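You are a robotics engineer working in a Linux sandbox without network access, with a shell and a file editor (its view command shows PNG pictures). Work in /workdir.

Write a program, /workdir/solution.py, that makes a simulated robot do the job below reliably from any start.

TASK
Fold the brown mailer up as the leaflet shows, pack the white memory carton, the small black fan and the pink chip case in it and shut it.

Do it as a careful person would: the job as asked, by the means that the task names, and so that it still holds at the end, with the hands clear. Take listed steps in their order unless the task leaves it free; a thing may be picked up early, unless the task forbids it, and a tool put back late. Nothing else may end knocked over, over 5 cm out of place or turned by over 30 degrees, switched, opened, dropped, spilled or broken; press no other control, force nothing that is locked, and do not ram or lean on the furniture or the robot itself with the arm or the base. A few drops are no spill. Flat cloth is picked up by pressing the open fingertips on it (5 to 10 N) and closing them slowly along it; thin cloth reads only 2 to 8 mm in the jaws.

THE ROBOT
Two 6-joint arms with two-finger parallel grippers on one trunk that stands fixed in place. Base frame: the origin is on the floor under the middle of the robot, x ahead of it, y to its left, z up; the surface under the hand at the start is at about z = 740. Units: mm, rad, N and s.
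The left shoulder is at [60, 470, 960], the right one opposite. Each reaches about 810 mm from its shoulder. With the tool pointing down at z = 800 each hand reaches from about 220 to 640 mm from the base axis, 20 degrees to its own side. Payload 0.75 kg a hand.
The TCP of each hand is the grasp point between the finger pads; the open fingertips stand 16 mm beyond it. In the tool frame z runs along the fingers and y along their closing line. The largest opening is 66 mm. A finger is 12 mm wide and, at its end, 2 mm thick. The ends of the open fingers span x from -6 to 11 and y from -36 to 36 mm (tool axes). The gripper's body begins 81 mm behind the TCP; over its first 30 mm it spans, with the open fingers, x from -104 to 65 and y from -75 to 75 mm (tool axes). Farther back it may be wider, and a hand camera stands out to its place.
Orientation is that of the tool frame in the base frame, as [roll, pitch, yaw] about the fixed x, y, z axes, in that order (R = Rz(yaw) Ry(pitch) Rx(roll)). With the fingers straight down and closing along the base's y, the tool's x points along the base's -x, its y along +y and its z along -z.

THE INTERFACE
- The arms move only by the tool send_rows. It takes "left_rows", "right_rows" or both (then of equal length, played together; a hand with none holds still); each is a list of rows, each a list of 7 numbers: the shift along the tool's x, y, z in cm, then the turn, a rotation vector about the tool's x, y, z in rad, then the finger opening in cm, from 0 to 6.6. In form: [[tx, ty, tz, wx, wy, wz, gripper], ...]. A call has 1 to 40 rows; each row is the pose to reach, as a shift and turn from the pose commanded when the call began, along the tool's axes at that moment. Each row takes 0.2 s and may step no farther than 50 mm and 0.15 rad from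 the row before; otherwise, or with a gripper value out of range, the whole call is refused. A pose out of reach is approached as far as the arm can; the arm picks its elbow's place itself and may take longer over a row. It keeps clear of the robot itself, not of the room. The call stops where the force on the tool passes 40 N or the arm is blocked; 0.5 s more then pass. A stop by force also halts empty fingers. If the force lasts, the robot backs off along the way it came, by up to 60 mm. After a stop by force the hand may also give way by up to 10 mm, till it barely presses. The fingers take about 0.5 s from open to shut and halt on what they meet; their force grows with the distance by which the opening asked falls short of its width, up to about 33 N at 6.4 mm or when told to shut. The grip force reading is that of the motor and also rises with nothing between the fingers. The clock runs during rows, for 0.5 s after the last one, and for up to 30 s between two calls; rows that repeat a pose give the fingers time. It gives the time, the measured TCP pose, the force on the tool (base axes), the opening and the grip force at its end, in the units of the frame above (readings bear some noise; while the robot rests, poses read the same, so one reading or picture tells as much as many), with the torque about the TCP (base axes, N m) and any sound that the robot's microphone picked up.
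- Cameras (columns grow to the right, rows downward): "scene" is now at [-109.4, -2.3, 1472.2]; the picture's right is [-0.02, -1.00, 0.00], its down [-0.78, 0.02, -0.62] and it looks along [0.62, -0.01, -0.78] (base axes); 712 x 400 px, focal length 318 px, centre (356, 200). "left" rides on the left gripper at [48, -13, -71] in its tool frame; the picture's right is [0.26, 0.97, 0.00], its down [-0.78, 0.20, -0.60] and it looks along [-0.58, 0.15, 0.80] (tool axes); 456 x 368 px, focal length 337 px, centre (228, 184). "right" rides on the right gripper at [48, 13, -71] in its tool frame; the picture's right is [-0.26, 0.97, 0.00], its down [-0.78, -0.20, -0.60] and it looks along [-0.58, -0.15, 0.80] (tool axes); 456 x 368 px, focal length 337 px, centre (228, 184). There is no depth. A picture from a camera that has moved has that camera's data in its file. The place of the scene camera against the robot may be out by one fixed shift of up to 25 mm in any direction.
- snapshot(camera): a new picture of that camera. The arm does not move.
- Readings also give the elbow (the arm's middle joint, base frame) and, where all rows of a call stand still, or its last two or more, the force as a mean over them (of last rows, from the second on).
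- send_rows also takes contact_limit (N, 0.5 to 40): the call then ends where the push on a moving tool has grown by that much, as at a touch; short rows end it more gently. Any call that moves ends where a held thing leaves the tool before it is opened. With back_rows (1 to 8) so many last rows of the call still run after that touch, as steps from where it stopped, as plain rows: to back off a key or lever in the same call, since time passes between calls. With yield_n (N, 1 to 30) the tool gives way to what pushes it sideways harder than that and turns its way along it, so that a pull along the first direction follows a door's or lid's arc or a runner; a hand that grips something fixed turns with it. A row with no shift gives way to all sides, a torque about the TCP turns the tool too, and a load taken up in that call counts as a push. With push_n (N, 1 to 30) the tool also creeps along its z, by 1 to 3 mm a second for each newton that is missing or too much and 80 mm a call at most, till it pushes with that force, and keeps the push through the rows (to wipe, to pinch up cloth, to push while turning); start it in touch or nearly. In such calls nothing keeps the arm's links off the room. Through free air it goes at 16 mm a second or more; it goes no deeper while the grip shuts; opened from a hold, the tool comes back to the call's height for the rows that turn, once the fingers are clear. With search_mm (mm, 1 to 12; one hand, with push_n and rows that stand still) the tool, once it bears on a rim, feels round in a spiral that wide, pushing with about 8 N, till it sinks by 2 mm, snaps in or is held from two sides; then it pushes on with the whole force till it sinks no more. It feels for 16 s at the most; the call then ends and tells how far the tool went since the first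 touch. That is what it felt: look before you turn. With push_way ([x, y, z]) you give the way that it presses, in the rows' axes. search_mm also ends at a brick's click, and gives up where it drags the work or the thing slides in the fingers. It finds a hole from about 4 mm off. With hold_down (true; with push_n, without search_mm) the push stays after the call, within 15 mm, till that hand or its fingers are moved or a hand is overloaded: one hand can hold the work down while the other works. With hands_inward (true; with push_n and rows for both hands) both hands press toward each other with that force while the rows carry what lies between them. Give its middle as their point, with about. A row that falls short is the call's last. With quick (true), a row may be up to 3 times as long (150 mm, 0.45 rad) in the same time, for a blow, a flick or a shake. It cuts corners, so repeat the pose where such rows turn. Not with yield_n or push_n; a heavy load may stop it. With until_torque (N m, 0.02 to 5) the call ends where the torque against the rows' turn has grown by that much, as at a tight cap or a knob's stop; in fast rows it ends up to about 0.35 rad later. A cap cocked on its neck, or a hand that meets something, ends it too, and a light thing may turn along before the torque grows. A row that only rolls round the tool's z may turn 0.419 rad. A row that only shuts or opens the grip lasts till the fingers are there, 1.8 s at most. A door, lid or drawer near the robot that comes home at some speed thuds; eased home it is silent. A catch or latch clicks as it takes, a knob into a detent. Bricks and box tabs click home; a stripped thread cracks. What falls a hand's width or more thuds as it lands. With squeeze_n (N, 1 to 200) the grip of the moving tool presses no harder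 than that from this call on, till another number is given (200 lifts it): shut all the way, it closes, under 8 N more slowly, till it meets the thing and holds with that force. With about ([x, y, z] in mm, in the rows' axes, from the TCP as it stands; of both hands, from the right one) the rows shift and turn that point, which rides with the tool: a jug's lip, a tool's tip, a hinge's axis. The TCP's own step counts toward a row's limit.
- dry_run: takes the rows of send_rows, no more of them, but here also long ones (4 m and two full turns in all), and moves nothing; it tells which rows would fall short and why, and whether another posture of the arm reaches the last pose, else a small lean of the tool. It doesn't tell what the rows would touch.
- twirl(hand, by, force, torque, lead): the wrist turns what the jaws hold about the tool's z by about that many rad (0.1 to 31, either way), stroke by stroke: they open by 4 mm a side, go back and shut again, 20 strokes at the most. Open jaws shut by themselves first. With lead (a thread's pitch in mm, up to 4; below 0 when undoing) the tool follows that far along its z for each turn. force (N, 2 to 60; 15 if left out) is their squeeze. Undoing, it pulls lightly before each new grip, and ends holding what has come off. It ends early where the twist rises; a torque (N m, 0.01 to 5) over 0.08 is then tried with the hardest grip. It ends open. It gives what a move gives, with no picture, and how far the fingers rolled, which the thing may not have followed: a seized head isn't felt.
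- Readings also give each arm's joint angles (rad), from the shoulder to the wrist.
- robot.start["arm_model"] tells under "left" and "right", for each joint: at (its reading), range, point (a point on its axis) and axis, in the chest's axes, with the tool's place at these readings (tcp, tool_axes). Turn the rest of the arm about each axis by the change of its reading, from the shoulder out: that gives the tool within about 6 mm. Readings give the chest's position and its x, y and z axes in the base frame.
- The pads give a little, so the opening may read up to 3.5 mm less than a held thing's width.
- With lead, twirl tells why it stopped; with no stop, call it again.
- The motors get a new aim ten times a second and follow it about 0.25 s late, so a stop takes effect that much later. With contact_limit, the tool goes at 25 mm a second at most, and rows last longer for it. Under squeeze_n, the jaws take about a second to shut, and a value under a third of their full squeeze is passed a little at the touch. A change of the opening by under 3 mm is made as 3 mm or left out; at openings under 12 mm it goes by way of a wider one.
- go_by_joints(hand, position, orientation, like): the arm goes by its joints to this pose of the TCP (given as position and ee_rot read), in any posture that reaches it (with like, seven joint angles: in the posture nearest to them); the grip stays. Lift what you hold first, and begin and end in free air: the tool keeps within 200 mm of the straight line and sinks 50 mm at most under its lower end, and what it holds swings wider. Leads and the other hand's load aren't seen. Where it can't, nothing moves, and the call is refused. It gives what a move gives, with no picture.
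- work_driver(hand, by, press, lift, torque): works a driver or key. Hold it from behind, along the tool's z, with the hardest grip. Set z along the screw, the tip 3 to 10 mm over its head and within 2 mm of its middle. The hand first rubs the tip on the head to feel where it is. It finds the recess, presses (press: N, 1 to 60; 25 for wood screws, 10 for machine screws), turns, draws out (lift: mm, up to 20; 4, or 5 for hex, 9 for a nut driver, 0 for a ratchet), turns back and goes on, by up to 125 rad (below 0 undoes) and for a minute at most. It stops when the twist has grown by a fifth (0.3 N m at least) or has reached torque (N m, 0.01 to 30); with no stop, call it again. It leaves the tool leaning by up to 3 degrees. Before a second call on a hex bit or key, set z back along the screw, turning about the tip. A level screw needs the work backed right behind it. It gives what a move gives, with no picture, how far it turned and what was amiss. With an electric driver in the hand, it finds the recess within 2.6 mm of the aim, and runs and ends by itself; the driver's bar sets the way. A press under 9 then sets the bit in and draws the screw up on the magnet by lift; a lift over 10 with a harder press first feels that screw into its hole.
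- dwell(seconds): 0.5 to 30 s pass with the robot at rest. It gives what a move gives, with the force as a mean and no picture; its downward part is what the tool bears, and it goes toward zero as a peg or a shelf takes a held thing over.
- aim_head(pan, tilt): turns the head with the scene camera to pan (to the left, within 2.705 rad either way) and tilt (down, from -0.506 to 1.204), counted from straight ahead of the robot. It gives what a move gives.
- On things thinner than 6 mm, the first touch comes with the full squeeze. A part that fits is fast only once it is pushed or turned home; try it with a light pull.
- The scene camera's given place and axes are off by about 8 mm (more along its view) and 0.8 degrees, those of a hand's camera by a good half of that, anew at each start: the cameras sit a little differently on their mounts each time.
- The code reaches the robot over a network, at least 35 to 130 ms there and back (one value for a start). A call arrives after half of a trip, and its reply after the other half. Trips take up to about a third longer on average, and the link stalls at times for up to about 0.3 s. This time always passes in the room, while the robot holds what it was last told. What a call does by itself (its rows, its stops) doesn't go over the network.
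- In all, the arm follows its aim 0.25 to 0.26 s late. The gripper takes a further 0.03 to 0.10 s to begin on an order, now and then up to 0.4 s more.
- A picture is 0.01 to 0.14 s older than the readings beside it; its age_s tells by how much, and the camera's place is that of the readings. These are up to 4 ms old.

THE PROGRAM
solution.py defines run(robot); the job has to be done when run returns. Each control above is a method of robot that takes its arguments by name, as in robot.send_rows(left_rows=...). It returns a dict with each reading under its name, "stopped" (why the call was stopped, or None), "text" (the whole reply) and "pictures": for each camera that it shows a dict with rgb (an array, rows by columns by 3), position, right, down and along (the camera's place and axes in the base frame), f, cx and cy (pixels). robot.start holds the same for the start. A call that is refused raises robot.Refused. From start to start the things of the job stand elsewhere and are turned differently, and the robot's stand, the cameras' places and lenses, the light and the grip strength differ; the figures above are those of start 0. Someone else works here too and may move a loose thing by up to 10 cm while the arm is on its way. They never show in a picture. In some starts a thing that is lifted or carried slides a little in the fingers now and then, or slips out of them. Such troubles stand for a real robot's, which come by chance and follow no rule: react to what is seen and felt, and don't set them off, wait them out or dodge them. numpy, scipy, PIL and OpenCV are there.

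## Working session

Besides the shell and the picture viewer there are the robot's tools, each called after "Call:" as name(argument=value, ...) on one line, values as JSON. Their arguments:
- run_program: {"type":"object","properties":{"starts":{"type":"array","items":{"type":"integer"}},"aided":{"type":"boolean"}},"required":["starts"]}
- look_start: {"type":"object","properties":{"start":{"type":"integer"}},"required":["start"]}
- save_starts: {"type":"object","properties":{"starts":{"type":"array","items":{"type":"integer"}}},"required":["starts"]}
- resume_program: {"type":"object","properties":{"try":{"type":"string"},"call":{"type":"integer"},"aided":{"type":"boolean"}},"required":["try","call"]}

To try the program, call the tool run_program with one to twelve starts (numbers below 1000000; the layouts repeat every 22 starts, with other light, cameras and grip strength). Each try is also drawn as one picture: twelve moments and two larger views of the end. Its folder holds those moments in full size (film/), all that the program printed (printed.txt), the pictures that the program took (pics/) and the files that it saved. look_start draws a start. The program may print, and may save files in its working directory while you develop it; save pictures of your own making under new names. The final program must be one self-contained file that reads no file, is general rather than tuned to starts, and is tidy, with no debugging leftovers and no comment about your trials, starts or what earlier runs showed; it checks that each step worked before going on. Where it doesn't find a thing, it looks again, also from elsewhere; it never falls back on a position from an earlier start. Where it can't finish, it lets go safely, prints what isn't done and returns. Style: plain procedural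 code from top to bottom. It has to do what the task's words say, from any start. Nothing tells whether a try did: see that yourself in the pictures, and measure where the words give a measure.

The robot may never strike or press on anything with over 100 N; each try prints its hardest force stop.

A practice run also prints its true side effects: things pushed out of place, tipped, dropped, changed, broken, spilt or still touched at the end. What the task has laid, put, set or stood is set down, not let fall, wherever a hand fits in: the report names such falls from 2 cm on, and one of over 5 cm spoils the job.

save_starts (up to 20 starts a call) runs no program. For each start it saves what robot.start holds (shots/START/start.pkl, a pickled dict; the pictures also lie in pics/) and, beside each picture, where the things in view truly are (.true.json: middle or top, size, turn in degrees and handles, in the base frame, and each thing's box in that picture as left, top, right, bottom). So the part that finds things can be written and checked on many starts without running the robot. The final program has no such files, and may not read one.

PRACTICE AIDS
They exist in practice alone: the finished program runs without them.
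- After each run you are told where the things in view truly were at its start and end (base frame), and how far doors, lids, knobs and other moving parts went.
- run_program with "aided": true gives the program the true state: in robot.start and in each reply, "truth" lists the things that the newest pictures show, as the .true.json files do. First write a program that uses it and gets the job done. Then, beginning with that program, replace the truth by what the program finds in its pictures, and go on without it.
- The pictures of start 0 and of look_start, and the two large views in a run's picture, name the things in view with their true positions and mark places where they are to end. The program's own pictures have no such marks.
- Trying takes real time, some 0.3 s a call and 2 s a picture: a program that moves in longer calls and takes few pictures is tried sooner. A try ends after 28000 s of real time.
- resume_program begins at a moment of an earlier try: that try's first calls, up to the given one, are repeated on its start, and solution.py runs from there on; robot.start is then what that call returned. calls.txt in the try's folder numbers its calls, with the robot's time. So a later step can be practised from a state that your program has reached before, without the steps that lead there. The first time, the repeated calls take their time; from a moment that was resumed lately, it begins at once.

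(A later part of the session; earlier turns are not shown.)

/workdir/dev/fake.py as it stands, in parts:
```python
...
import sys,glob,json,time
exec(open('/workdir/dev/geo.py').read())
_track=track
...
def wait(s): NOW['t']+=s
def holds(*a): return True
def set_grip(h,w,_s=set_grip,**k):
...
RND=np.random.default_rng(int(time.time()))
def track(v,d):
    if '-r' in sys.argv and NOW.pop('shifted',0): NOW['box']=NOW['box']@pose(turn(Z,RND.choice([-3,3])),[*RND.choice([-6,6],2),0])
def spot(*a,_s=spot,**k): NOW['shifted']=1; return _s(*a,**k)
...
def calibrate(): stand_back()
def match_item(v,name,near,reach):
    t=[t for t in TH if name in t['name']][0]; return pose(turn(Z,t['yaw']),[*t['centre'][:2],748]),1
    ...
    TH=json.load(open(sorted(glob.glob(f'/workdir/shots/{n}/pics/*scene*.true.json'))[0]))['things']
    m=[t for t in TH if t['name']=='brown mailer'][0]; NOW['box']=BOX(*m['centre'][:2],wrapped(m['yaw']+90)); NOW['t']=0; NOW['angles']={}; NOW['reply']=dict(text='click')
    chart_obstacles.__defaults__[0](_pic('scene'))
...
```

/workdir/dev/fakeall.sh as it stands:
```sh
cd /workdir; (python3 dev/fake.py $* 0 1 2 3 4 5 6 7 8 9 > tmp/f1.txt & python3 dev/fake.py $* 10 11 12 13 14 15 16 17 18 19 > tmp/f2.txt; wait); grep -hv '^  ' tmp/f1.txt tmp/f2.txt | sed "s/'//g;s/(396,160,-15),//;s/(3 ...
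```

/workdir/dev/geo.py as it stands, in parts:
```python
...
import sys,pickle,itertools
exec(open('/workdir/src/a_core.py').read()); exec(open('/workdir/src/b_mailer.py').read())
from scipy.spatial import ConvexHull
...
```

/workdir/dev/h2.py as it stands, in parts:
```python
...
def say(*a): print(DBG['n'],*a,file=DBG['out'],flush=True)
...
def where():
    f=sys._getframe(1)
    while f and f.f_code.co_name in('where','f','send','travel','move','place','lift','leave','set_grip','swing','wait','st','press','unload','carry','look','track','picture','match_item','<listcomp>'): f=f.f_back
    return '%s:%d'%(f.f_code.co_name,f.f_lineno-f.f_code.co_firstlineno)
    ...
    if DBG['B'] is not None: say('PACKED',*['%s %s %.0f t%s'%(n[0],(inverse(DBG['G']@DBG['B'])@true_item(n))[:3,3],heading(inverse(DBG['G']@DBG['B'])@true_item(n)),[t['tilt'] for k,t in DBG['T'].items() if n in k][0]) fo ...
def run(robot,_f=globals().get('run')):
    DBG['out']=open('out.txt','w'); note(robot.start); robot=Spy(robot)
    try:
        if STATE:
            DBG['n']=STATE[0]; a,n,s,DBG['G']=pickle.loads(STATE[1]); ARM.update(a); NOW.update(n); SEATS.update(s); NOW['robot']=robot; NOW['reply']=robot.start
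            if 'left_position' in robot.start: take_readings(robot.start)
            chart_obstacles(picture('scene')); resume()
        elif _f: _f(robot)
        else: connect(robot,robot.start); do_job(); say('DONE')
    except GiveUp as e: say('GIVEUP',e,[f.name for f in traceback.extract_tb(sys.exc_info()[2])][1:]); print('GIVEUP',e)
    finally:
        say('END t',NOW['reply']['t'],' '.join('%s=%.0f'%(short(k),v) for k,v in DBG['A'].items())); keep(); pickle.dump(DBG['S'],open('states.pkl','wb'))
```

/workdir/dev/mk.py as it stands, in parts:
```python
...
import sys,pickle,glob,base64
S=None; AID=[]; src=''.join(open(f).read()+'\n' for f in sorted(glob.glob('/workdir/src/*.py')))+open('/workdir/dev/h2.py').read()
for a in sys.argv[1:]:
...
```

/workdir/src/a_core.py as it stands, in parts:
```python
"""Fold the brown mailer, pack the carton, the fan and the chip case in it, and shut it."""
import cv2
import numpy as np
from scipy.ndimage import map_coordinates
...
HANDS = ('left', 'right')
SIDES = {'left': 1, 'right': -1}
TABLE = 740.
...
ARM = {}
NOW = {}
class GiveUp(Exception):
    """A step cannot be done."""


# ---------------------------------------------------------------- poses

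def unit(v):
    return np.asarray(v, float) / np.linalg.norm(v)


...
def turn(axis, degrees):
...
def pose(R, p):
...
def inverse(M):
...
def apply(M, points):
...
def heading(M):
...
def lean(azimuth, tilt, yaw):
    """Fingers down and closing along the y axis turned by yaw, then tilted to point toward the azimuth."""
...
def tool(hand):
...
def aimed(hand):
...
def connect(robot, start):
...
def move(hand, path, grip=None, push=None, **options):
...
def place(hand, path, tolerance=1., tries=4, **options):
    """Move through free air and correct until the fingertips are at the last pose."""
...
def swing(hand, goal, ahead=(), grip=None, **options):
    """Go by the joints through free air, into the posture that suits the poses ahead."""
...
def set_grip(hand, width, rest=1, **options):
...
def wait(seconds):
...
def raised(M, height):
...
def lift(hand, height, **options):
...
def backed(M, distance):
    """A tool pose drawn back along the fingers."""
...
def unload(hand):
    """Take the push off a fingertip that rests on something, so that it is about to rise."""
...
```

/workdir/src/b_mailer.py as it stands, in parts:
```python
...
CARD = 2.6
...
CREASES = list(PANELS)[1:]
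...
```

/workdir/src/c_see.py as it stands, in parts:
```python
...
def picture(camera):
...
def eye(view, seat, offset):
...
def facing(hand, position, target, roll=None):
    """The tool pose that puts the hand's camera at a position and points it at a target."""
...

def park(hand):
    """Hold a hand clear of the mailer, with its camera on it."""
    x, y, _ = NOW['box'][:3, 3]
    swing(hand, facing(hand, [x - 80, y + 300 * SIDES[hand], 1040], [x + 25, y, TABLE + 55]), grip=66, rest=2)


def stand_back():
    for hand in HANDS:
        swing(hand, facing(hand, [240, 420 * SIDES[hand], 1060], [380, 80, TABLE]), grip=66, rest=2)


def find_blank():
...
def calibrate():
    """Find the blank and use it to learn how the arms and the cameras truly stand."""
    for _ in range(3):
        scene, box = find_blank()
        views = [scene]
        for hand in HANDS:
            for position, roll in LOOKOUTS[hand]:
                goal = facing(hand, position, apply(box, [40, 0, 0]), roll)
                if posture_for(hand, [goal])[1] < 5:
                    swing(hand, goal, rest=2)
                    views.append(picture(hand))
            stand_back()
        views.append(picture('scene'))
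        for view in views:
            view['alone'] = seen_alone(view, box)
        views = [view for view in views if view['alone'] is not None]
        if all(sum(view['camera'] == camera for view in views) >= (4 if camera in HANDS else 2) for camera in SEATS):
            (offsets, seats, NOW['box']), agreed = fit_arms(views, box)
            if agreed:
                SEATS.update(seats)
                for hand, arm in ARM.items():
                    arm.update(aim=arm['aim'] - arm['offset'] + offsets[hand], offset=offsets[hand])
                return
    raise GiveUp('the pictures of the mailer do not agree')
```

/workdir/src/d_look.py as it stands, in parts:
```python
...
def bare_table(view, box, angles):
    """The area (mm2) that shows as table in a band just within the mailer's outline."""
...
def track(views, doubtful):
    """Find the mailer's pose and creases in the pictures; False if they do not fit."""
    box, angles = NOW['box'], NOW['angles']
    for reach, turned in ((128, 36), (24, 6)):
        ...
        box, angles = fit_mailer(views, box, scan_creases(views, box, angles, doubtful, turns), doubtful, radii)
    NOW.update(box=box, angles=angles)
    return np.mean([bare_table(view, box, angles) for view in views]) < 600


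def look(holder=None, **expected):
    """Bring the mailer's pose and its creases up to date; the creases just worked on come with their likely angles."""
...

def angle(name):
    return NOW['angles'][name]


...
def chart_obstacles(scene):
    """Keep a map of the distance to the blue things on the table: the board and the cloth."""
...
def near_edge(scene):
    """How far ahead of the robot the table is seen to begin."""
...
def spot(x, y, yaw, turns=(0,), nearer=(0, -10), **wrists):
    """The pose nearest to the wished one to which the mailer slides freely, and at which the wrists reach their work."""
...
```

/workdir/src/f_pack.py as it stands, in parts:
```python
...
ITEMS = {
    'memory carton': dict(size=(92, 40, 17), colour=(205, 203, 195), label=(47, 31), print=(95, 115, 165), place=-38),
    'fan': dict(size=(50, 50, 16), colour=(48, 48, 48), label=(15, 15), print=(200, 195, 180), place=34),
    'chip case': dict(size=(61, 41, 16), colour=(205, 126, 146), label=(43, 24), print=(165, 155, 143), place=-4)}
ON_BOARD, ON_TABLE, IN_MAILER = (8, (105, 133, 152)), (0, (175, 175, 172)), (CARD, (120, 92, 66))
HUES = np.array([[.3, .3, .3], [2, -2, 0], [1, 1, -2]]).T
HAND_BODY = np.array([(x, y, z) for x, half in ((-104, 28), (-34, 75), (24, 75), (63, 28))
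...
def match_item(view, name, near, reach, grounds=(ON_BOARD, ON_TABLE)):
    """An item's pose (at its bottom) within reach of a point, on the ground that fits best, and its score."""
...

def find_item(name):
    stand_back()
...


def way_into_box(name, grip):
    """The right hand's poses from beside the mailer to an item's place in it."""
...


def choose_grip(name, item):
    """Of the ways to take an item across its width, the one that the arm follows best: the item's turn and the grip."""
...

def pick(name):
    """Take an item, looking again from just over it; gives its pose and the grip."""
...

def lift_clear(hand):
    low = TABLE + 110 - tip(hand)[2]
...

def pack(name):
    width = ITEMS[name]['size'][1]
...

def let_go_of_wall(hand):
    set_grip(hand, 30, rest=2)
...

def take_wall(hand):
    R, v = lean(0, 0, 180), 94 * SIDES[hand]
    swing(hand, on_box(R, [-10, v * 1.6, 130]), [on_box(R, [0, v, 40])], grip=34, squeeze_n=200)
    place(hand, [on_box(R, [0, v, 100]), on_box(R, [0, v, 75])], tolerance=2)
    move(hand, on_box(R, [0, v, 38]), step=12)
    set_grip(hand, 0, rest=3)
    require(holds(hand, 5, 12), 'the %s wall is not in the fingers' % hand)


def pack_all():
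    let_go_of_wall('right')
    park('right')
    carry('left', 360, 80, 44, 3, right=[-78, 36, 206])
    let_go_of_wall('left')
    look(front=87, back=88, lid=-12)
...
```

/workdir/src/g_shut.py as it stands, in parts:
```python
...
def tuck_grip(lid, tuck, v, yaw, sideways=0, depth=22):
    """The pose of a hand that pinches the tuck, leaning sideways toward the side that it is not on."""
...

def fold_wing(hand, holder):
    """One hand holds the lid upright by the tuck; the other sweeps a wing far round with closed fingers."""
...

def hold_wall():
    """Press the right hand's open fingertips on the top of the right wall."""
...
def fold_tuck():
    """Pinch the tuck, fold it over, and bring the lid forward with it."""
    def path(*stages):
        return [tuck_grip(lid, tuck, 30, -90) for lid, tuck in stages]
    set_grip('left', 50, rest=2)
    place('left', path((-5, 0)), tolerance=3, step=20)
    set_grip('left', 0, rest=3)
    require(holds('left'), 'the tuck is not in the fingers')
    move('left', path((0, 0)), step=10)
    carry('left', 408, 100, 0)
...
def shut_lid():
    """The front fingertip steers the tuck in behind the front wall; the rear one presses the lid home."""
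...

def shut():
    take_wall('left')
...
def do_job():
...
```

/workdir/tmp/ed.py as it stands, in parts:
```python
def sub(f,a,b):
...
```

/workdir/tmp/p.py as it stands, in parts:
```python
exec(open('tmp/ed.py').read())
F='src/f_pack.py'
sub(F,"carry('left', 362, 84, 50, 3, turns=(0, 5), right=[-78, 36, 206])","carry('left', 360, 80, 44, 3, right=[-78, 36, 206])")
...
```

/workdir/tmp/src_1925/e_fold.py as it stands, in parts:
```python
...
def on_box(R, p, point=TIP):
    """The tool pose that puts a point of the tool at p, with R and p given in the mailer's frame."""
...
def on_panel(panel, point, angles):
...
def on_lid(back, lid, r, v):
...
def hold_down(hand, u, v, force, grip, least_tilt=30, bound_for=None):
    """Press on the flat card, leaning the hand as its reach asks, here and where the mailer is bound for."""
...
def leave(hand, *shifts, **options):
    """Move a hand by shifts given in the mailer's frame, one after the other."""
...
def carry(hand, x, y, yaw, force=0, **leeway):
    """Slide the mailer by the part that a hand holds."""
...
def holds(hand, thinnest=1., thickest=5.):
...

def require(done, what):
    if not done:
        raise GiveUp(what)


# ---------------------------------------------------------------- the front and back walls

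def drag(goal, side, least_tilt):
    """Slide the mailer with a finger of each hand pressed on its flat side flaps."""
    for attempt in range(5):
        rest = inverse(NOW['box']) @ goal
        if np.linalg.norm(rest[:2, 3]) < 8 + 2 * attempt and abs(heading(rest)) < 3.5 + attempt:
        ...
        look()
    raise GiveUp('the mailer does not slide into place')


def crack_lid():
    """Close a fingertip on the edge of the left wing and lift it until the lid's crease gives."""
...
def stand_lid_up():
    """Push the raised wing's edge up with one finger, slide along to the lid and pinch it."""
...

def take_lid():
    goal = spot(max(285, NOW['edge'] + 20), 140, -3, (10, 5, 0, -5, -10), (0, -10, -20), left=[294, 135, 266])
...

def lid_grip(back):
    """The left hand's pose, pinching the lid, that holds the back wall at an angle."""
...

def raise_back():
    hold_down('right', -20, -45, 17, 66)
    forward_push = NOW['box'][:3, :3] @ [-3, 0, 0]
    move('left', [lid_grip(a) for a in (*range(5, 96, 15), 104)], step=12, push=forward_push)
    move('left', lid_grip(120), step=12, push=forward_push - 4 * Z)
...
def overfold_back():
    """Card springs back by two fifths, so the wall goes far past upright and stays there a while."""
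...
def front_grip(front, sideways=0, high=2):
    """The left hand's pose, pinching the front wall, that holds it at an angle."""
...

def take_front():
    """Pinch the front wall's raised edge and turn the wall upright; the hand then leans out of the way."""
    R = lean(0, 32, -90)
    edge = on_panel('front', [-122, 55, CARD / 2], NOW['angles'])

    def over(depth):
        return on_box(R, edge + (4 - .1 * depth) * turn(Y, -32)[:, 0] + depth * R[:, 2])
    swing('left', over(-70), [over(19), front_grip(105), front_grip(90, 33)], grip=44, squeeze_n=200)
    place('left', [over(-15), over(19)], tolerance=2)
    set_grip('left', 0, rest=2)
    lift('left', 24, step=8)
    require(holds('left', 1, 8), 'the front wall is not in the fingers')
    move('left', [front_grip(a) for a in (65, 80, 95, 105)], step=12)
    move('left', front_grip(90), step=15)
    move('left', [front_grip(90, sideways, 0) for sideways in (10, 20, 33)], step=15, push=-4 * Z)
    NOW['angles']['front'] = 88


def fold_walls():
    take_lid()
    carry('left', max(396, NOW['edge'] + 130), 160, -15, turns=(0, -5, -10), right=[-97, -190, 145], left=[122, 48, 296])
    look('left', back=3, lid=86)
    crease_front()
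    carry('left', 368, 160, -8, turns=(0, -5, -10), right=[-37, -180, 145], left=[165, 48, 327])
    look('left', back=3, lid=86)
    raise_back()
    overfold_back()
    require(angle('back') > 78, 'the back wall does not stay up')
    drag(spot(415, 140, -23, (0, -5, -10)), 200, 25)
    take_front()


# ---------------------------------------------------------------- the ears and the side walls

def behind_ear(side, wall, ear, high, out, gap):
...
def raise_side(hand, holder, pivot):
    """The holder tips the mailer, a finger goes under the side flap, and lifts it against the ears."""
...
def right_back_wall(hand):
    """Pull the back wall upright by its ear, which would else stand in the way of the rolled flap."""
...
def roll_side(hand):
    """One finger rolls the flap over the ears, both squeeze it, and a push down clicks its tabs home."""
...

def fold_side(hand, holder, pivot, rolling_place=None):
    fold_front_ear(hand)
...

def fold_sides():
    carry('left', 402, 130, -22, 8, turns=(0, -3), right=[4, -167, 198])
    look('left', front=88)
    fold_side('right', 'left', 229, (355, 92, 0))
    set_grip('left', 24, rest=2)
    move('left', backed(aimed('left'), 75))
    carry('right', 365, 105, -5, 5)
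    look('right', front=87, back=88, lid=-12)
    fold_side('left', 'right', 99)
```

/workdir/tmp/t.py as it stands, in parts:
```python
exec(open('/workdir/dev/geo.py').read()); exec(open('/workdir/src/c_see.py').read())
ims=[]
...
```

```bash
cd /workdir; python3 - <<'E'
exec(open('/workdir/tmp/ed.py').read())
def cut(f,a,b,new):
    f='/workdir/'+f; s=open(f).read(); i=s.index(a); j=s.index(b,i+1) if b else len(s); open(f,'w').write(s[:i]+new+s[j:])
sub('src/f_pack.py',"[[.3, .3, .3], [2, -2, 0], [1, 1, -2]]","[[.3, .3, .3], [3, -3, 0], [.8, .8, -1.6]]")
sub('src/a_core.py','''    """A step cannot be done."""
''','''    """A step cannot be done."""


def attempts(trouble, count=3):
    """Count the tries at a step, and give up when they are spent."""
    yield from range(count)
    raise GiveUp(trouble)
''')
sub('src/c_see.py',"def park(hand):","def park(hand, nearer=80):")
sub('src/c_see.py',"[x - 80, y + 300","[x - nearer, y + 300")
sub('src/c_see.py','''    for _ in range(3):
        scene, box = find_blank()''','''    for _ in attempts('the pictures of the mailer do not agree'):
        scene, box = find_blank()''')
sub('src/c_see.py',"""                return
    raise GiveUp('the pictures of the mailer do not agree')
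""","                return\n")
sub('src/d_look.py','''    NOW.update(box=box, angles=angles)
    return np.mean([bare_table(view, box, angles) for view in views]) < 600
''','''    if np.mean([bare_table(view, box, angles) for view in views]) > 600:
        return False
    NOW.update(box=box, angles=angles)
    return True
''')
cut('src/d_look.py',"    for hand in HANDS:\n        if hand != holder","def angle(",'''    free = [hand for hand in HANDS if hand != holder]
    for attempt in attempts('the mailer does not look as it should', 2):
        for hand in free:
            park(hand, (80, 30)[attempt])
        views = [picture(camera) for camera in (*free, 'scene')]
        if track(views, CREASES if attempt else list(expected)):
            chart_obstacles(views[-1])
            return


def in_place():
    """Whether the scene camera still shows the mailer where it was."""
    return bare_table(picture('scene'), NOW['box'], NOW['angles']) < 400


''')
sub('src/e_fold.py','''def require(done, what):
    if not done:
        raise GiveUp(what)


''','')
sub('src/e_fold.py',"    for attempt in range(5):\n        rest =","    for attempt in attempts('the mailer does not slide into place', 6):\n        rest =")
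sub('src/e_fold.py',"        look()\n    raise GiveUp('the mailer does not slide into place')\n","        look()\n")
cut('src/e_fold.py',"def take_lid","def lid_grip",'''def pinch_standing_lid():
    grip = on_box(lean(180, 90 - angle('back') - angle('lid'), 90), on_lid(angle('back'), angle('lid'), 86, 48))
    swing('left', backed(grip, 115), [grip], grip=50, squeeze_n=200)
    place('left', grip, tolerance=3)
    set_grip('left', 0, rest=2)


def take_lid():
    for _ in attempts('the lid does not come up', 6):
        if angle('back') + angle('lid') > 65:
            pinch_standing_lid()
        else:
            drag(spot(max(285, NOW['edge'] + 20), 140, -3, (10, 5, 0, -5, -10), (0, -10, -20), left=[294, 135, 266]), 122, 0)
            hold_down('right', 62, -34, 15, 66, 41)
            if angle('lid') < 6:
                crack_lid()
            if angle('lid') >= 6:
                stand_lid_up()
            leave('right', [0, 0, 15], [-50, -80, 60])
        if holds('left'):
            return
        leave('left', [0, 0, 0], [0, 120, 20], grip=66)
        look(lid=angle('lid') / 2, back=angle('back'))


def crease_front():
    """With the front wall pressed flat, lift the base by the lid: that breaks the front crease."""
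    def lifted(a):
        return on_box(lean(180, np.interp(a, [0, 60], [0, 8]), 90),
                      [-59 + np.interp(a, [0, 60], [0, 12]), 48, 89] + 178 * turn(Y, -a)[:, 0])
    carry('left', max(396, NOW['edge'] + 130), 160, -15, turns=(0, -5, -10), right=[-97, -190, 145], left=[122, 48, 296])
    look('left', back=3, lid=86)
    hold_down('right', -80, -52, 14, 0)
    move('left', [lifted(a) for a in range(8, 65, 8)], step=12)
    wait(5)
    leave('right', [0, 0, 10], [-30, -40, 58])
    move('left', [lifted(a) for a in (48, 32, 16, 0)], step=15)
    look('left', front=32, back=3, lid=86)


''')
sub('src/e_fold.py','''def raise_back():
    hold_down''','''def raise_back():
    carry('left', 368, 160, -8, turns=(0, -5, -10), right=[-37, -180, 145], left=[165, 48, 327])
    look('left', back=angle('back'), lid=angle('lid'))
    hold_down''')
sub('src/e_fold.py',"for a in (*range(5, 96, 15), 104)]","for a in (*range(5, 96, 15), 104) if a > angle('back') - 5]")
cut('src/e_fold.py',"def take_front","    move('left', [front_grip(a)",'''def take_front():
    """Pinch the front wall's raised edge and turn the wall upright; the hand then leans out of the way."""
    R = lean(0, 32, -90)

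    def over(depth):
        edge = on_panel('front', [-122, 55, CARD / 2], NOW['angles'])
        return on_box(R, edge + (4 - .1 * depth) * turn(Y, -32)[:, 0] + depth * R[:, 2])
    for _ in attempts('the front wall does not stay in the fingers'):
        drag(spot(415, 140, -23, (0, -5, -10)), 200, 25)
        swing('left', over(-70), [over(19), front_grip(105), front_grip(90, 33)], grip=44, squeeze_n=200)
        place('left', [over(-15), over(19)], tolerance=2)
        set_grip('left', 0, rest=2)
        lift('left', 24, step=8)
        if holds('left', 1, 8):
            break
        lift('left', 50, grip=44)
        look(front=angle('front'))
''')
cut('src/e_fold.py',"def fold_walls","# -----",'''def fold_walls():
    for _ in attempts('the front and back walls do not stay up', 5):
        if not holds('left'):
            take_lid()
        if angle('front') < 22:
            crease_front()
        if angle('front') >= 22 and holds('left'):
            raise_back()
            if holds('left'):
                overfold_back()
        if angle('back') > 78 and not holds('left'):
            break
    take_front()


''')
cut('src/e_fold.py',"def fold_side(","def fold_sides",'''def fold_ears(hand, holder):
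    folds = {hand + ' front ear': fold_front_ear, hand + ' back ear': fold_back_ear}
    for _ in attempts('the %s ears do not stay in' % hand):
        for name, fold in folds.items():
            if angle(name) < 68:
                fold(hand)
        look(holder, **dict.fromkeys(folds, 88))
        if min(map(angle, folds)) >= 68:
            return


def raise_flap(hand, holder, pivot):
    for _ in attempts('the %s flap does not come up' % hand):
        raise_side(hand, holder, pivot)
        look(holder, **{hand + ' outer': 46})
        if angle(hand + ' outer') > 30:
            return


def lock_wall(hand, holder):
    def creases(outer, top, inner):
        return {hand + ' outer': outer, hand + ' top': top, hand + ' inner': inner,
                hand + ' front ear': 90, hand + ' back ear': 90}
    for _ in attempts('the %s wall does not lock' % hand):
        if roll_side(hand):
            NOW['angles'].update(creases(90, 82, 98))
            return
        set_grip(hand, 50, rest=2)
        lift(hand, 100)
        look(holder, **creases(55, 45, 50))


''')
cut('src/e_fold.py',"def fold_sides",None,'''def fold_sides():
    carry('left', 402, 130, -22, 8, turns=(0, -3), right=[4, -167, 198])
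    look('left', front=88)
    fold_ears('right', 'left')
    raise_flap('right', 'left', 229)
    carry('left', 355, 92, 0, 5, right=[-3, -81, 266])
    look('left')
    right_back_wall('right')
    lock_wall('right', 'left')
    set_grip('left', 24, rest=2)
    move('left', backed(aimed('left'), 75))
    carry('right', 365, 105, -5, 5)
    look('right', front=87, back=88, lid=-12)
    fold_ears('left', 'right')
    raise_flap('left', 'right', 99)
    lock_wall('left', 'right')
''')
cut('src/f_pack.py',"def find_item","def way_into",'''def sightings(name):
    """Where an item seems to lie, and how surely: to the scene camera, then to the right hand's from several places."""
    for _ in attempts('the %s is not to be found' % name, 2):
        stand_back()
        yield match_item(picture('scene'), name, [450, -250], 290)
        for y in (-330, -130, 30):
            swing('right', facing('right', [300, y, 1070], [430, y, TABLE]), grip=66, rest=2)
            yield match_item(picture('right'), name, [430, y], 200)


''')
cut('src/f_pack.py',"def pick(","def lift_clear",'''def close_in(name, item):
    """Bring the hand's camera over an item, following it if it is moved; gives its pose and the grip, or None."""
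    period = 90 if name == 'fan' else 180
    for _ in range(4):
        turned, grip = choose_grip(name, item)
        item = item @ pose(turn(Z, turned), np.zeros(3))
        hover = item @ grip @ pose(np.eye(3), [14, 0, -60])
        swing('right', raised(hover, 25), [item @ grip], grip=66, squeeze_n=200)
        place('right', hover, tolerance=3, rest=2)
        seen, score = match_item(picture('right'), name, item[:3, 3], 130)
        if score < .52:
            break
        twist = (heading(seen) - heading(item) + period / 2) % period - period / 2
        moved = np.linalg.norm((seen - item)[:2, 3])
        item = pose(turn(Z, heading(item) + twist), seen[:3, 3])
        if moved < 20 and abs(twist) < 20:
            return item, grip
        lift_clear('right')
    lift_clear('right')


def pick(name):
    """Shut the right hand on an item; gives the grip."""
    for item, score in sightings(name):
        found = close_in(name, item) if score > .42 else None
        if found:
            item, grip = found
            place('right', raised(item @ grip, 22), tolerance=1.5, grip=min(66, ITEMS[name]['size'][1] + 20))
            place('right', item @ grip, tolerance=1.5, tries=2, step=10)
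            set_grip('right', 0, rest=3)
            NOW['taken from'] = item @ grip
            return grip


''')
cut('src/f_pack.py',"def pack(","def let_go_of_wall",'''def set_down(goal):
    place('right', raised(goal, 24), tolerance=1.5, step=15)
    move('right', goal, step=6, push=-2 * Z)
    unload('right')
    set_grip('right', min(66, ARM['right']['width'] + 6), rest=3)
    lift('right', 18, step=4, rest=0)
    lift('right', 67, step=15)


def lies_inside(name, grip):
    """Whether the right hand's camera sees an item in the mailer."""
    over = NOW['box'] @ pose(np.eye(3), [8, 0, 95]) @ grip
    swing('right', way_into_box(name, grip)[0], [over], grip=66)
    move('right', over, rest=2)
    item, score = match_item(picture('right'), name, NOW['box'][:3, 3], 70, [IN_MAILER])
    return score > .5 and (abs(apply(inverse(NOW['box']), item[:3, 3])[:2]) < [45, 80]).all()


def pack(name):
    def held():
        return holds('right', ITEMS[name]['size'][1] - 6, ITEMS[name]['size'][1] + 4)
    for _ in attempts('the %s does not stay in the fingers' % name, 5):
        grip, near_mailer = pick(name), False
        if held():
            lift('right', 70, step=15)
        if held():
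            swing('right', way_into_box(name, grip)[0], way_into_box(name, grip)[1:])
        if held() and not in_place():
            look('right')
        if held():
            near_mailer = move('right', way_into_box(name, grip)[1], step=20) or True
        if held():
            set_down(way_into_box(name, grip)[2])
            return
        set_grip('right', 66, rest=2)
        lift_clear('right')
        if near_mailer and lies_inside(name, grip):
            return


''')
sub('src/f_pack.py',"            near_mailer = move('right', way_into_box(name, grip)[1], step=20) or True\n","            near_mailer = True\n            move('right', way_into_box(name, grip)[1], step=20)\n")
cut('src/f_pack.py',"def take_wall","def pack_all",'''def take_wall(hand):
    R, v = lean(0, 0, 180), 94 * SIDES[hand]
    for _ in attempts('the %s wall does not stay in the fingers' % hand):
        swing(hand, on_box(R, [-10, v * 1.6, 130]), [on_box(R, [0, v, 40])], grip=34, squeeze_n=200)
        place(hand, [on_box(R, [0, v, 100]), on_box(R, [0, v, 75])], tolerance=2)
        move(hand, on_box(R, [0, v, 38]), step=12)
        set_grip(hand, 0, rest=3)
        if holds(hand, 5, 12):
            return
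        let_go_of_wall(hand)
        look()


''')
cut('src/g_shut.py',"def fold_wing","def hold_wall",'''def take_tuck(hand):
    """Pinch the tuck with the hand leaning aside, and hold the lid upright by it."""
    def holding(lid):
        return tuck_grip(lid, 0, 45 * SIDES[hand], -90 * SIDES[hand], 45, 25)
    for _ in attempts('the tuck does not stay in the fingers'):
        grip = holding(angle('back') + angle('lid') - 88)
        swing(hand, backed(grip, 75), [holding(0)], grip=66, squeeze_n=200)
        place(hand, grip, tolerance=3)
        set_grip(hand, 0, rest=3)
        if holds(hand):
            move(hand, holding(0), step=10, push=-5 * Z)
            return
        let_go_of_tuck(hand)


def let_go_of_tuck(hand):
    set_grip(hand, 66, rest=2)
    move(hand, backed(aimed(hand), 80))
    look(lid=-10)


def fold_wing(hand, holder):
    """Sweep a wing far round with closed fingers, while the other hand holds the lid."""
    s, name = SIDES[hand], hand + ' wing'
    R = lean(-80 * s, 70, -80 * s)

    def behind(wing, out=36, gap=6):
        return on_box(R, on_panel(name, [190, s * (87.3 + out), CARD / 2 - gap], {'back': 88, name: wing}))
    for attempt in attempts('the %s wing does not stay in' % hand):
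        start, end = min(angle(name), 0) - 5, 157 + 4 * attempt
        swing(hand, behind(start, 110, 25), [behind(-20), behind(end)], grip=0, squeeze_n=200)
        place(hand, behind(start, gap=18), tolerance=3)
        move(hand, [behind(wing) for wing in (*range(0, 141, 20), 150, end)], step=12)
        wait(10)
        move(hand, [behind(wing, gap=10) for wing in (140, 120, 100, 80, 60)] + [behind(50, 110, 15)], step=20)
        look(holder, lid=0, **{name: 90})
        if angle(name) > 83 - 4 * attempt:
            return


''')
sub('src/g_shut.py','''    set_grip('left', 50, rest=2)
    place('left', path((-5, 0)), tolerance=3, step=20)
    set_grip('left', 0, rest=3)
    require(holds('left'), 'the tuck is not in the fingers')
''','''    for _ in attempts('the tuck does not stay in the fingers'):
        set_grip('left', 50, rest=2)
        place('left', path((-5, 0)), tolerance=3, step=20)
        set_grip('left', 0, rest=3)
        if holds('left'):
            break
        let_go_of_tuck('left')
        take_tuck('left')
''')
cut('src/g_shut.py',"def shut():",None,'''def press_lid():
    """Press the lid down near its front edge until it lies level."""
    for attempt in attempts('the lid does not shut'):
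        if angle('back') + angle('lid') > 175:
            return
        top = on_panel('lid', [215, 0, 0], NOW['angles'])
        R = lean(-55, 20, -55)
        swing('left', on_box(R, top + 65 * Z), [on_box(R, [top[0], 0, 64])], grip=50, squeeze_n=200)
        move('left', [on_box(R, top + 8 * Z), on_box(R, [top[0], 0, 64])], step=8, push=-(8 + 5 * attempt) * Z, rest=4)
        lift('left', 70)
        look(lid=90, back=90)


def shut():
    take_wall('left')
    carry('left', 360, 85, -5, 3)
    let_go_of_wall('left')
    look()
    take_tuck('right')
    fold_wing('left', 'right')
    let_go_of_tuck('right')
    take_tuck('left')
    fold_wing('right', 'left')
    fold_tuck()
    shut_lid()
    press_lid()


# ---------------------------------------------------------------- the job

def let_go():
    """Put back an item that is still held, open both hands and draw them clear."""
    if ARM['right']['grip'] == 0 and holds('right', 30, 56) and 'taken from' in NOW:
        lift_clear('right')
        swing('right', raised(NOW['taken from'], 80))
        set_down(NOW['taken from'])
    for hand in HANDS:
        set_grip(hand, min(66, ARM[hand]['width'] + 24), rest=3, squeeze_n=200)
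        move(hand, backed(tool(hand), 70))
        lift_clear(hand)


def survey():
    calibrate()
    NOW['edge'] = near_edge(picture('scene'))
    look()


def run(robot):
    connect(robot, robot.start)
    steps = [(survey, 'finding the mailer'), (fold_walls, 'folding the front and back walls'),
             (fold_sides, 'folding the side walls'), (pack_all, 'packing'), (shut, 'shutting the lid')]
    for done, (step, _) in enumerate(steps):
        try:
            step()
        except (GiveUp, robot.Refused) as trouble:
            print('Stopped: %s. Not done: %s.' % (trouble, ', '.join(name for _, name in steps[done:])))
            with suppress(GiveUp, robot.Refused):
                let_go()
            return
    print('The mailer is folded, packed and shut.')
''')
sub('src/a_core.py',"import cv2\n","from contextlib import suppress\n\nimport cv2\n")
sub('dev/h2.py',"def run(robot,_f","def let_go(_f=let_go):\n    e=sys.exc_info(); say('GIVEUP',e[1],[f.name for f in traceback.extract_tb(e[2])][1:]); _f()\ndef run(robot,_f")
sub('dev/h2.py',"        elif _f: _f(robot)\n        else: connect(robot,robot.start); do_job(); say('DONE')","        elif 'do_job' in globals(): connect(robot,robot.start); do_job()\n        else: _f(robot)")
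sub('dev/h2.py',"'picture','match_item',","'picture','match_item','sightings','attempts',")
sub('dev/fake.py',"def track(v,d):\n","def in_place(): return True\ndef do_job(): survey(); fold_walls(); fold_sides(); pack_all(); shut()\ndef track(v,d): _t2(v,d); return True\ndef _t2(v,d):\n")
sub('dev/fake.py',"def holds(*a): return True","def holds(h,*a): return ARM[h]['grip']==0")
sub('dev/fake.py'," NOW['angles']={};","")
sub('dev/fake.py',"def match_item(v,name,near,reach):","def match_item(v,name,near,reach,*a):")
E
grep -n "require" src/*.py; export OMP_NUM_THREADS=1 OPENBLAS_NUM_THREADS=1; time bash dev/fakeall.sh -f 2>&1 | cut -c1-170 | tail -70
```

```text
0 t 718 [240,(285,180,-3),(396,184,-15),(368,184,-8),(415,180,-23),(402,178,-22),(m,13,0),(f,18,0),(c,13,0)]
1 t 687 [243,(m,13,0),(f,18,0),(c,13,0)]
2 t 726 [276,(296,140,-3),(406,160,-15),(m,13,0),(f,18,0),(c,13,0)]
3 t 719 [240,(m,13,0),(f,18,0),(c,13,0)]
4 t 723 [246,(m,13,0),(f,18,0),(c,13,0)]
5 t 704 [243,(m,13,0),(f,18,0),(c,13,0)]
6 t 730 [246,(m,13,0),(f,18,0),(c,13,0)]
7 t 704 [240,(415,148,-23),(m,13,0),(f,18,0),(c,13,0)]
8 t 726 [240,(m,13,0),(f,18,0),(c,23,0)]
9 t 729 [243,(285,180,-3),(396,224,-15),(368,224,-8),(415,172,-33),(402,194,-25),(345,116,0),(365,113,-5),(350,96,44),(m,13,0),(f,23,0),(c,18,0),(360,109,-5),(408,124,0)]
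10 t 726 [243,(405,140,-23),(m,13,0),(f,18,0),(c,13,0)]
11 t 684 [240,(m,13,0),(f,18,0),(c,13,0)]
12 t 734 [240,(275,92,-3),(386,104,-15),(405,84,-23),(392,114,-22),(m,13,0),(f,18,0),(c,13,0)]
13 t 685 [243,(402,138,-22),(m,13,0),(f,18,0),(c,13,0)]
14 t 726 [285,(305,156,-3),(415,160,-15),(m,13,0),(f,18,0),(c,13,0)]
15 t 729 [240,(m,13,0),(f,18,0),(c,13,0)]
16 t 729 [243,(285,204,-3),(396,224,-15),(368,224,-8),(415,172,-33),(392,186,-25),(355,100,0),(360,96,44),(m,13,0),(f,23,0),(c,18,0),(360,93,-5)]
17 t 711 [243,(m,13,0),(f,18,0),(c,13,0)]
18 t 723 [246,(285,148,-3),(396,176,-15),(368,176,-8),(415,140,-28),(402,130,-25),(m,13,0),(f,18,0),(c,13,0)]
19 t 756 [243,(285,116,-3),(396,184,-15),(415,100,-23),(402,114,-22),(m,13,0),(f,18,0),(c,13,0)]
crease_front<fold_walls<do_job right plate 2:  7 7
crease_front<fold_walls<do_job right table 2:  29 29
drag<drag<take_lid left hand 1:  13
drag<drag<take_lid right plate 1:  13
drag<drag<take_lid right table 2:  28 19
fold_back_ear<fold_ears<fold_sides left table 20:  29 29 29 29 29 29 29
fold_back_ear<fold_ears<fold_sides right table 20:  23 27 27 27 27 27 27
fold_front_ear<fold_ears<fold_sides right plate 2:  14 13
pack<pack_all<do_job right plate 1:  12
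pick<pack<pack_all right plate 1:  9
press<hold_down<crease_front right plate 1:  14
press<hold_down<crease_front right table 2:  19 19
press<hold_down<drag right table 2:  28 19
press<hold_down<raise_back right table 2:  19 19
press<hold_down<take_lid right table 20:  25 25 25 25 25 25 25
set_grip<set_grip<pick right plate 1:  9
stand_lid_up<take_lid<fold_walls left hand 20:  13 13 14 13 13 13 13
take_front<fold_walls<do_job left jump 18:  0.60 0.55 0.55 0.55 0.55 0.55 0.55
take_front<fold_walls<do_job left plate 1:  14
real	2m45.063s
user	5m21.344s
sys	0m0.488s
```

```bash
cd /workdir && wc -l src/*.py dev/h2.py dev/mk.py
```

```text
  349 src/a_core.py
   49 src/b_mailer.py
  268 src/c_see.py
  161 src/d_look.py
  374 src/e_fold.py
  203 src/f_pack.py
  165 src/g_shut.py
   91 dev/h2.py
    9 dev/mk.py
 1669 total
```

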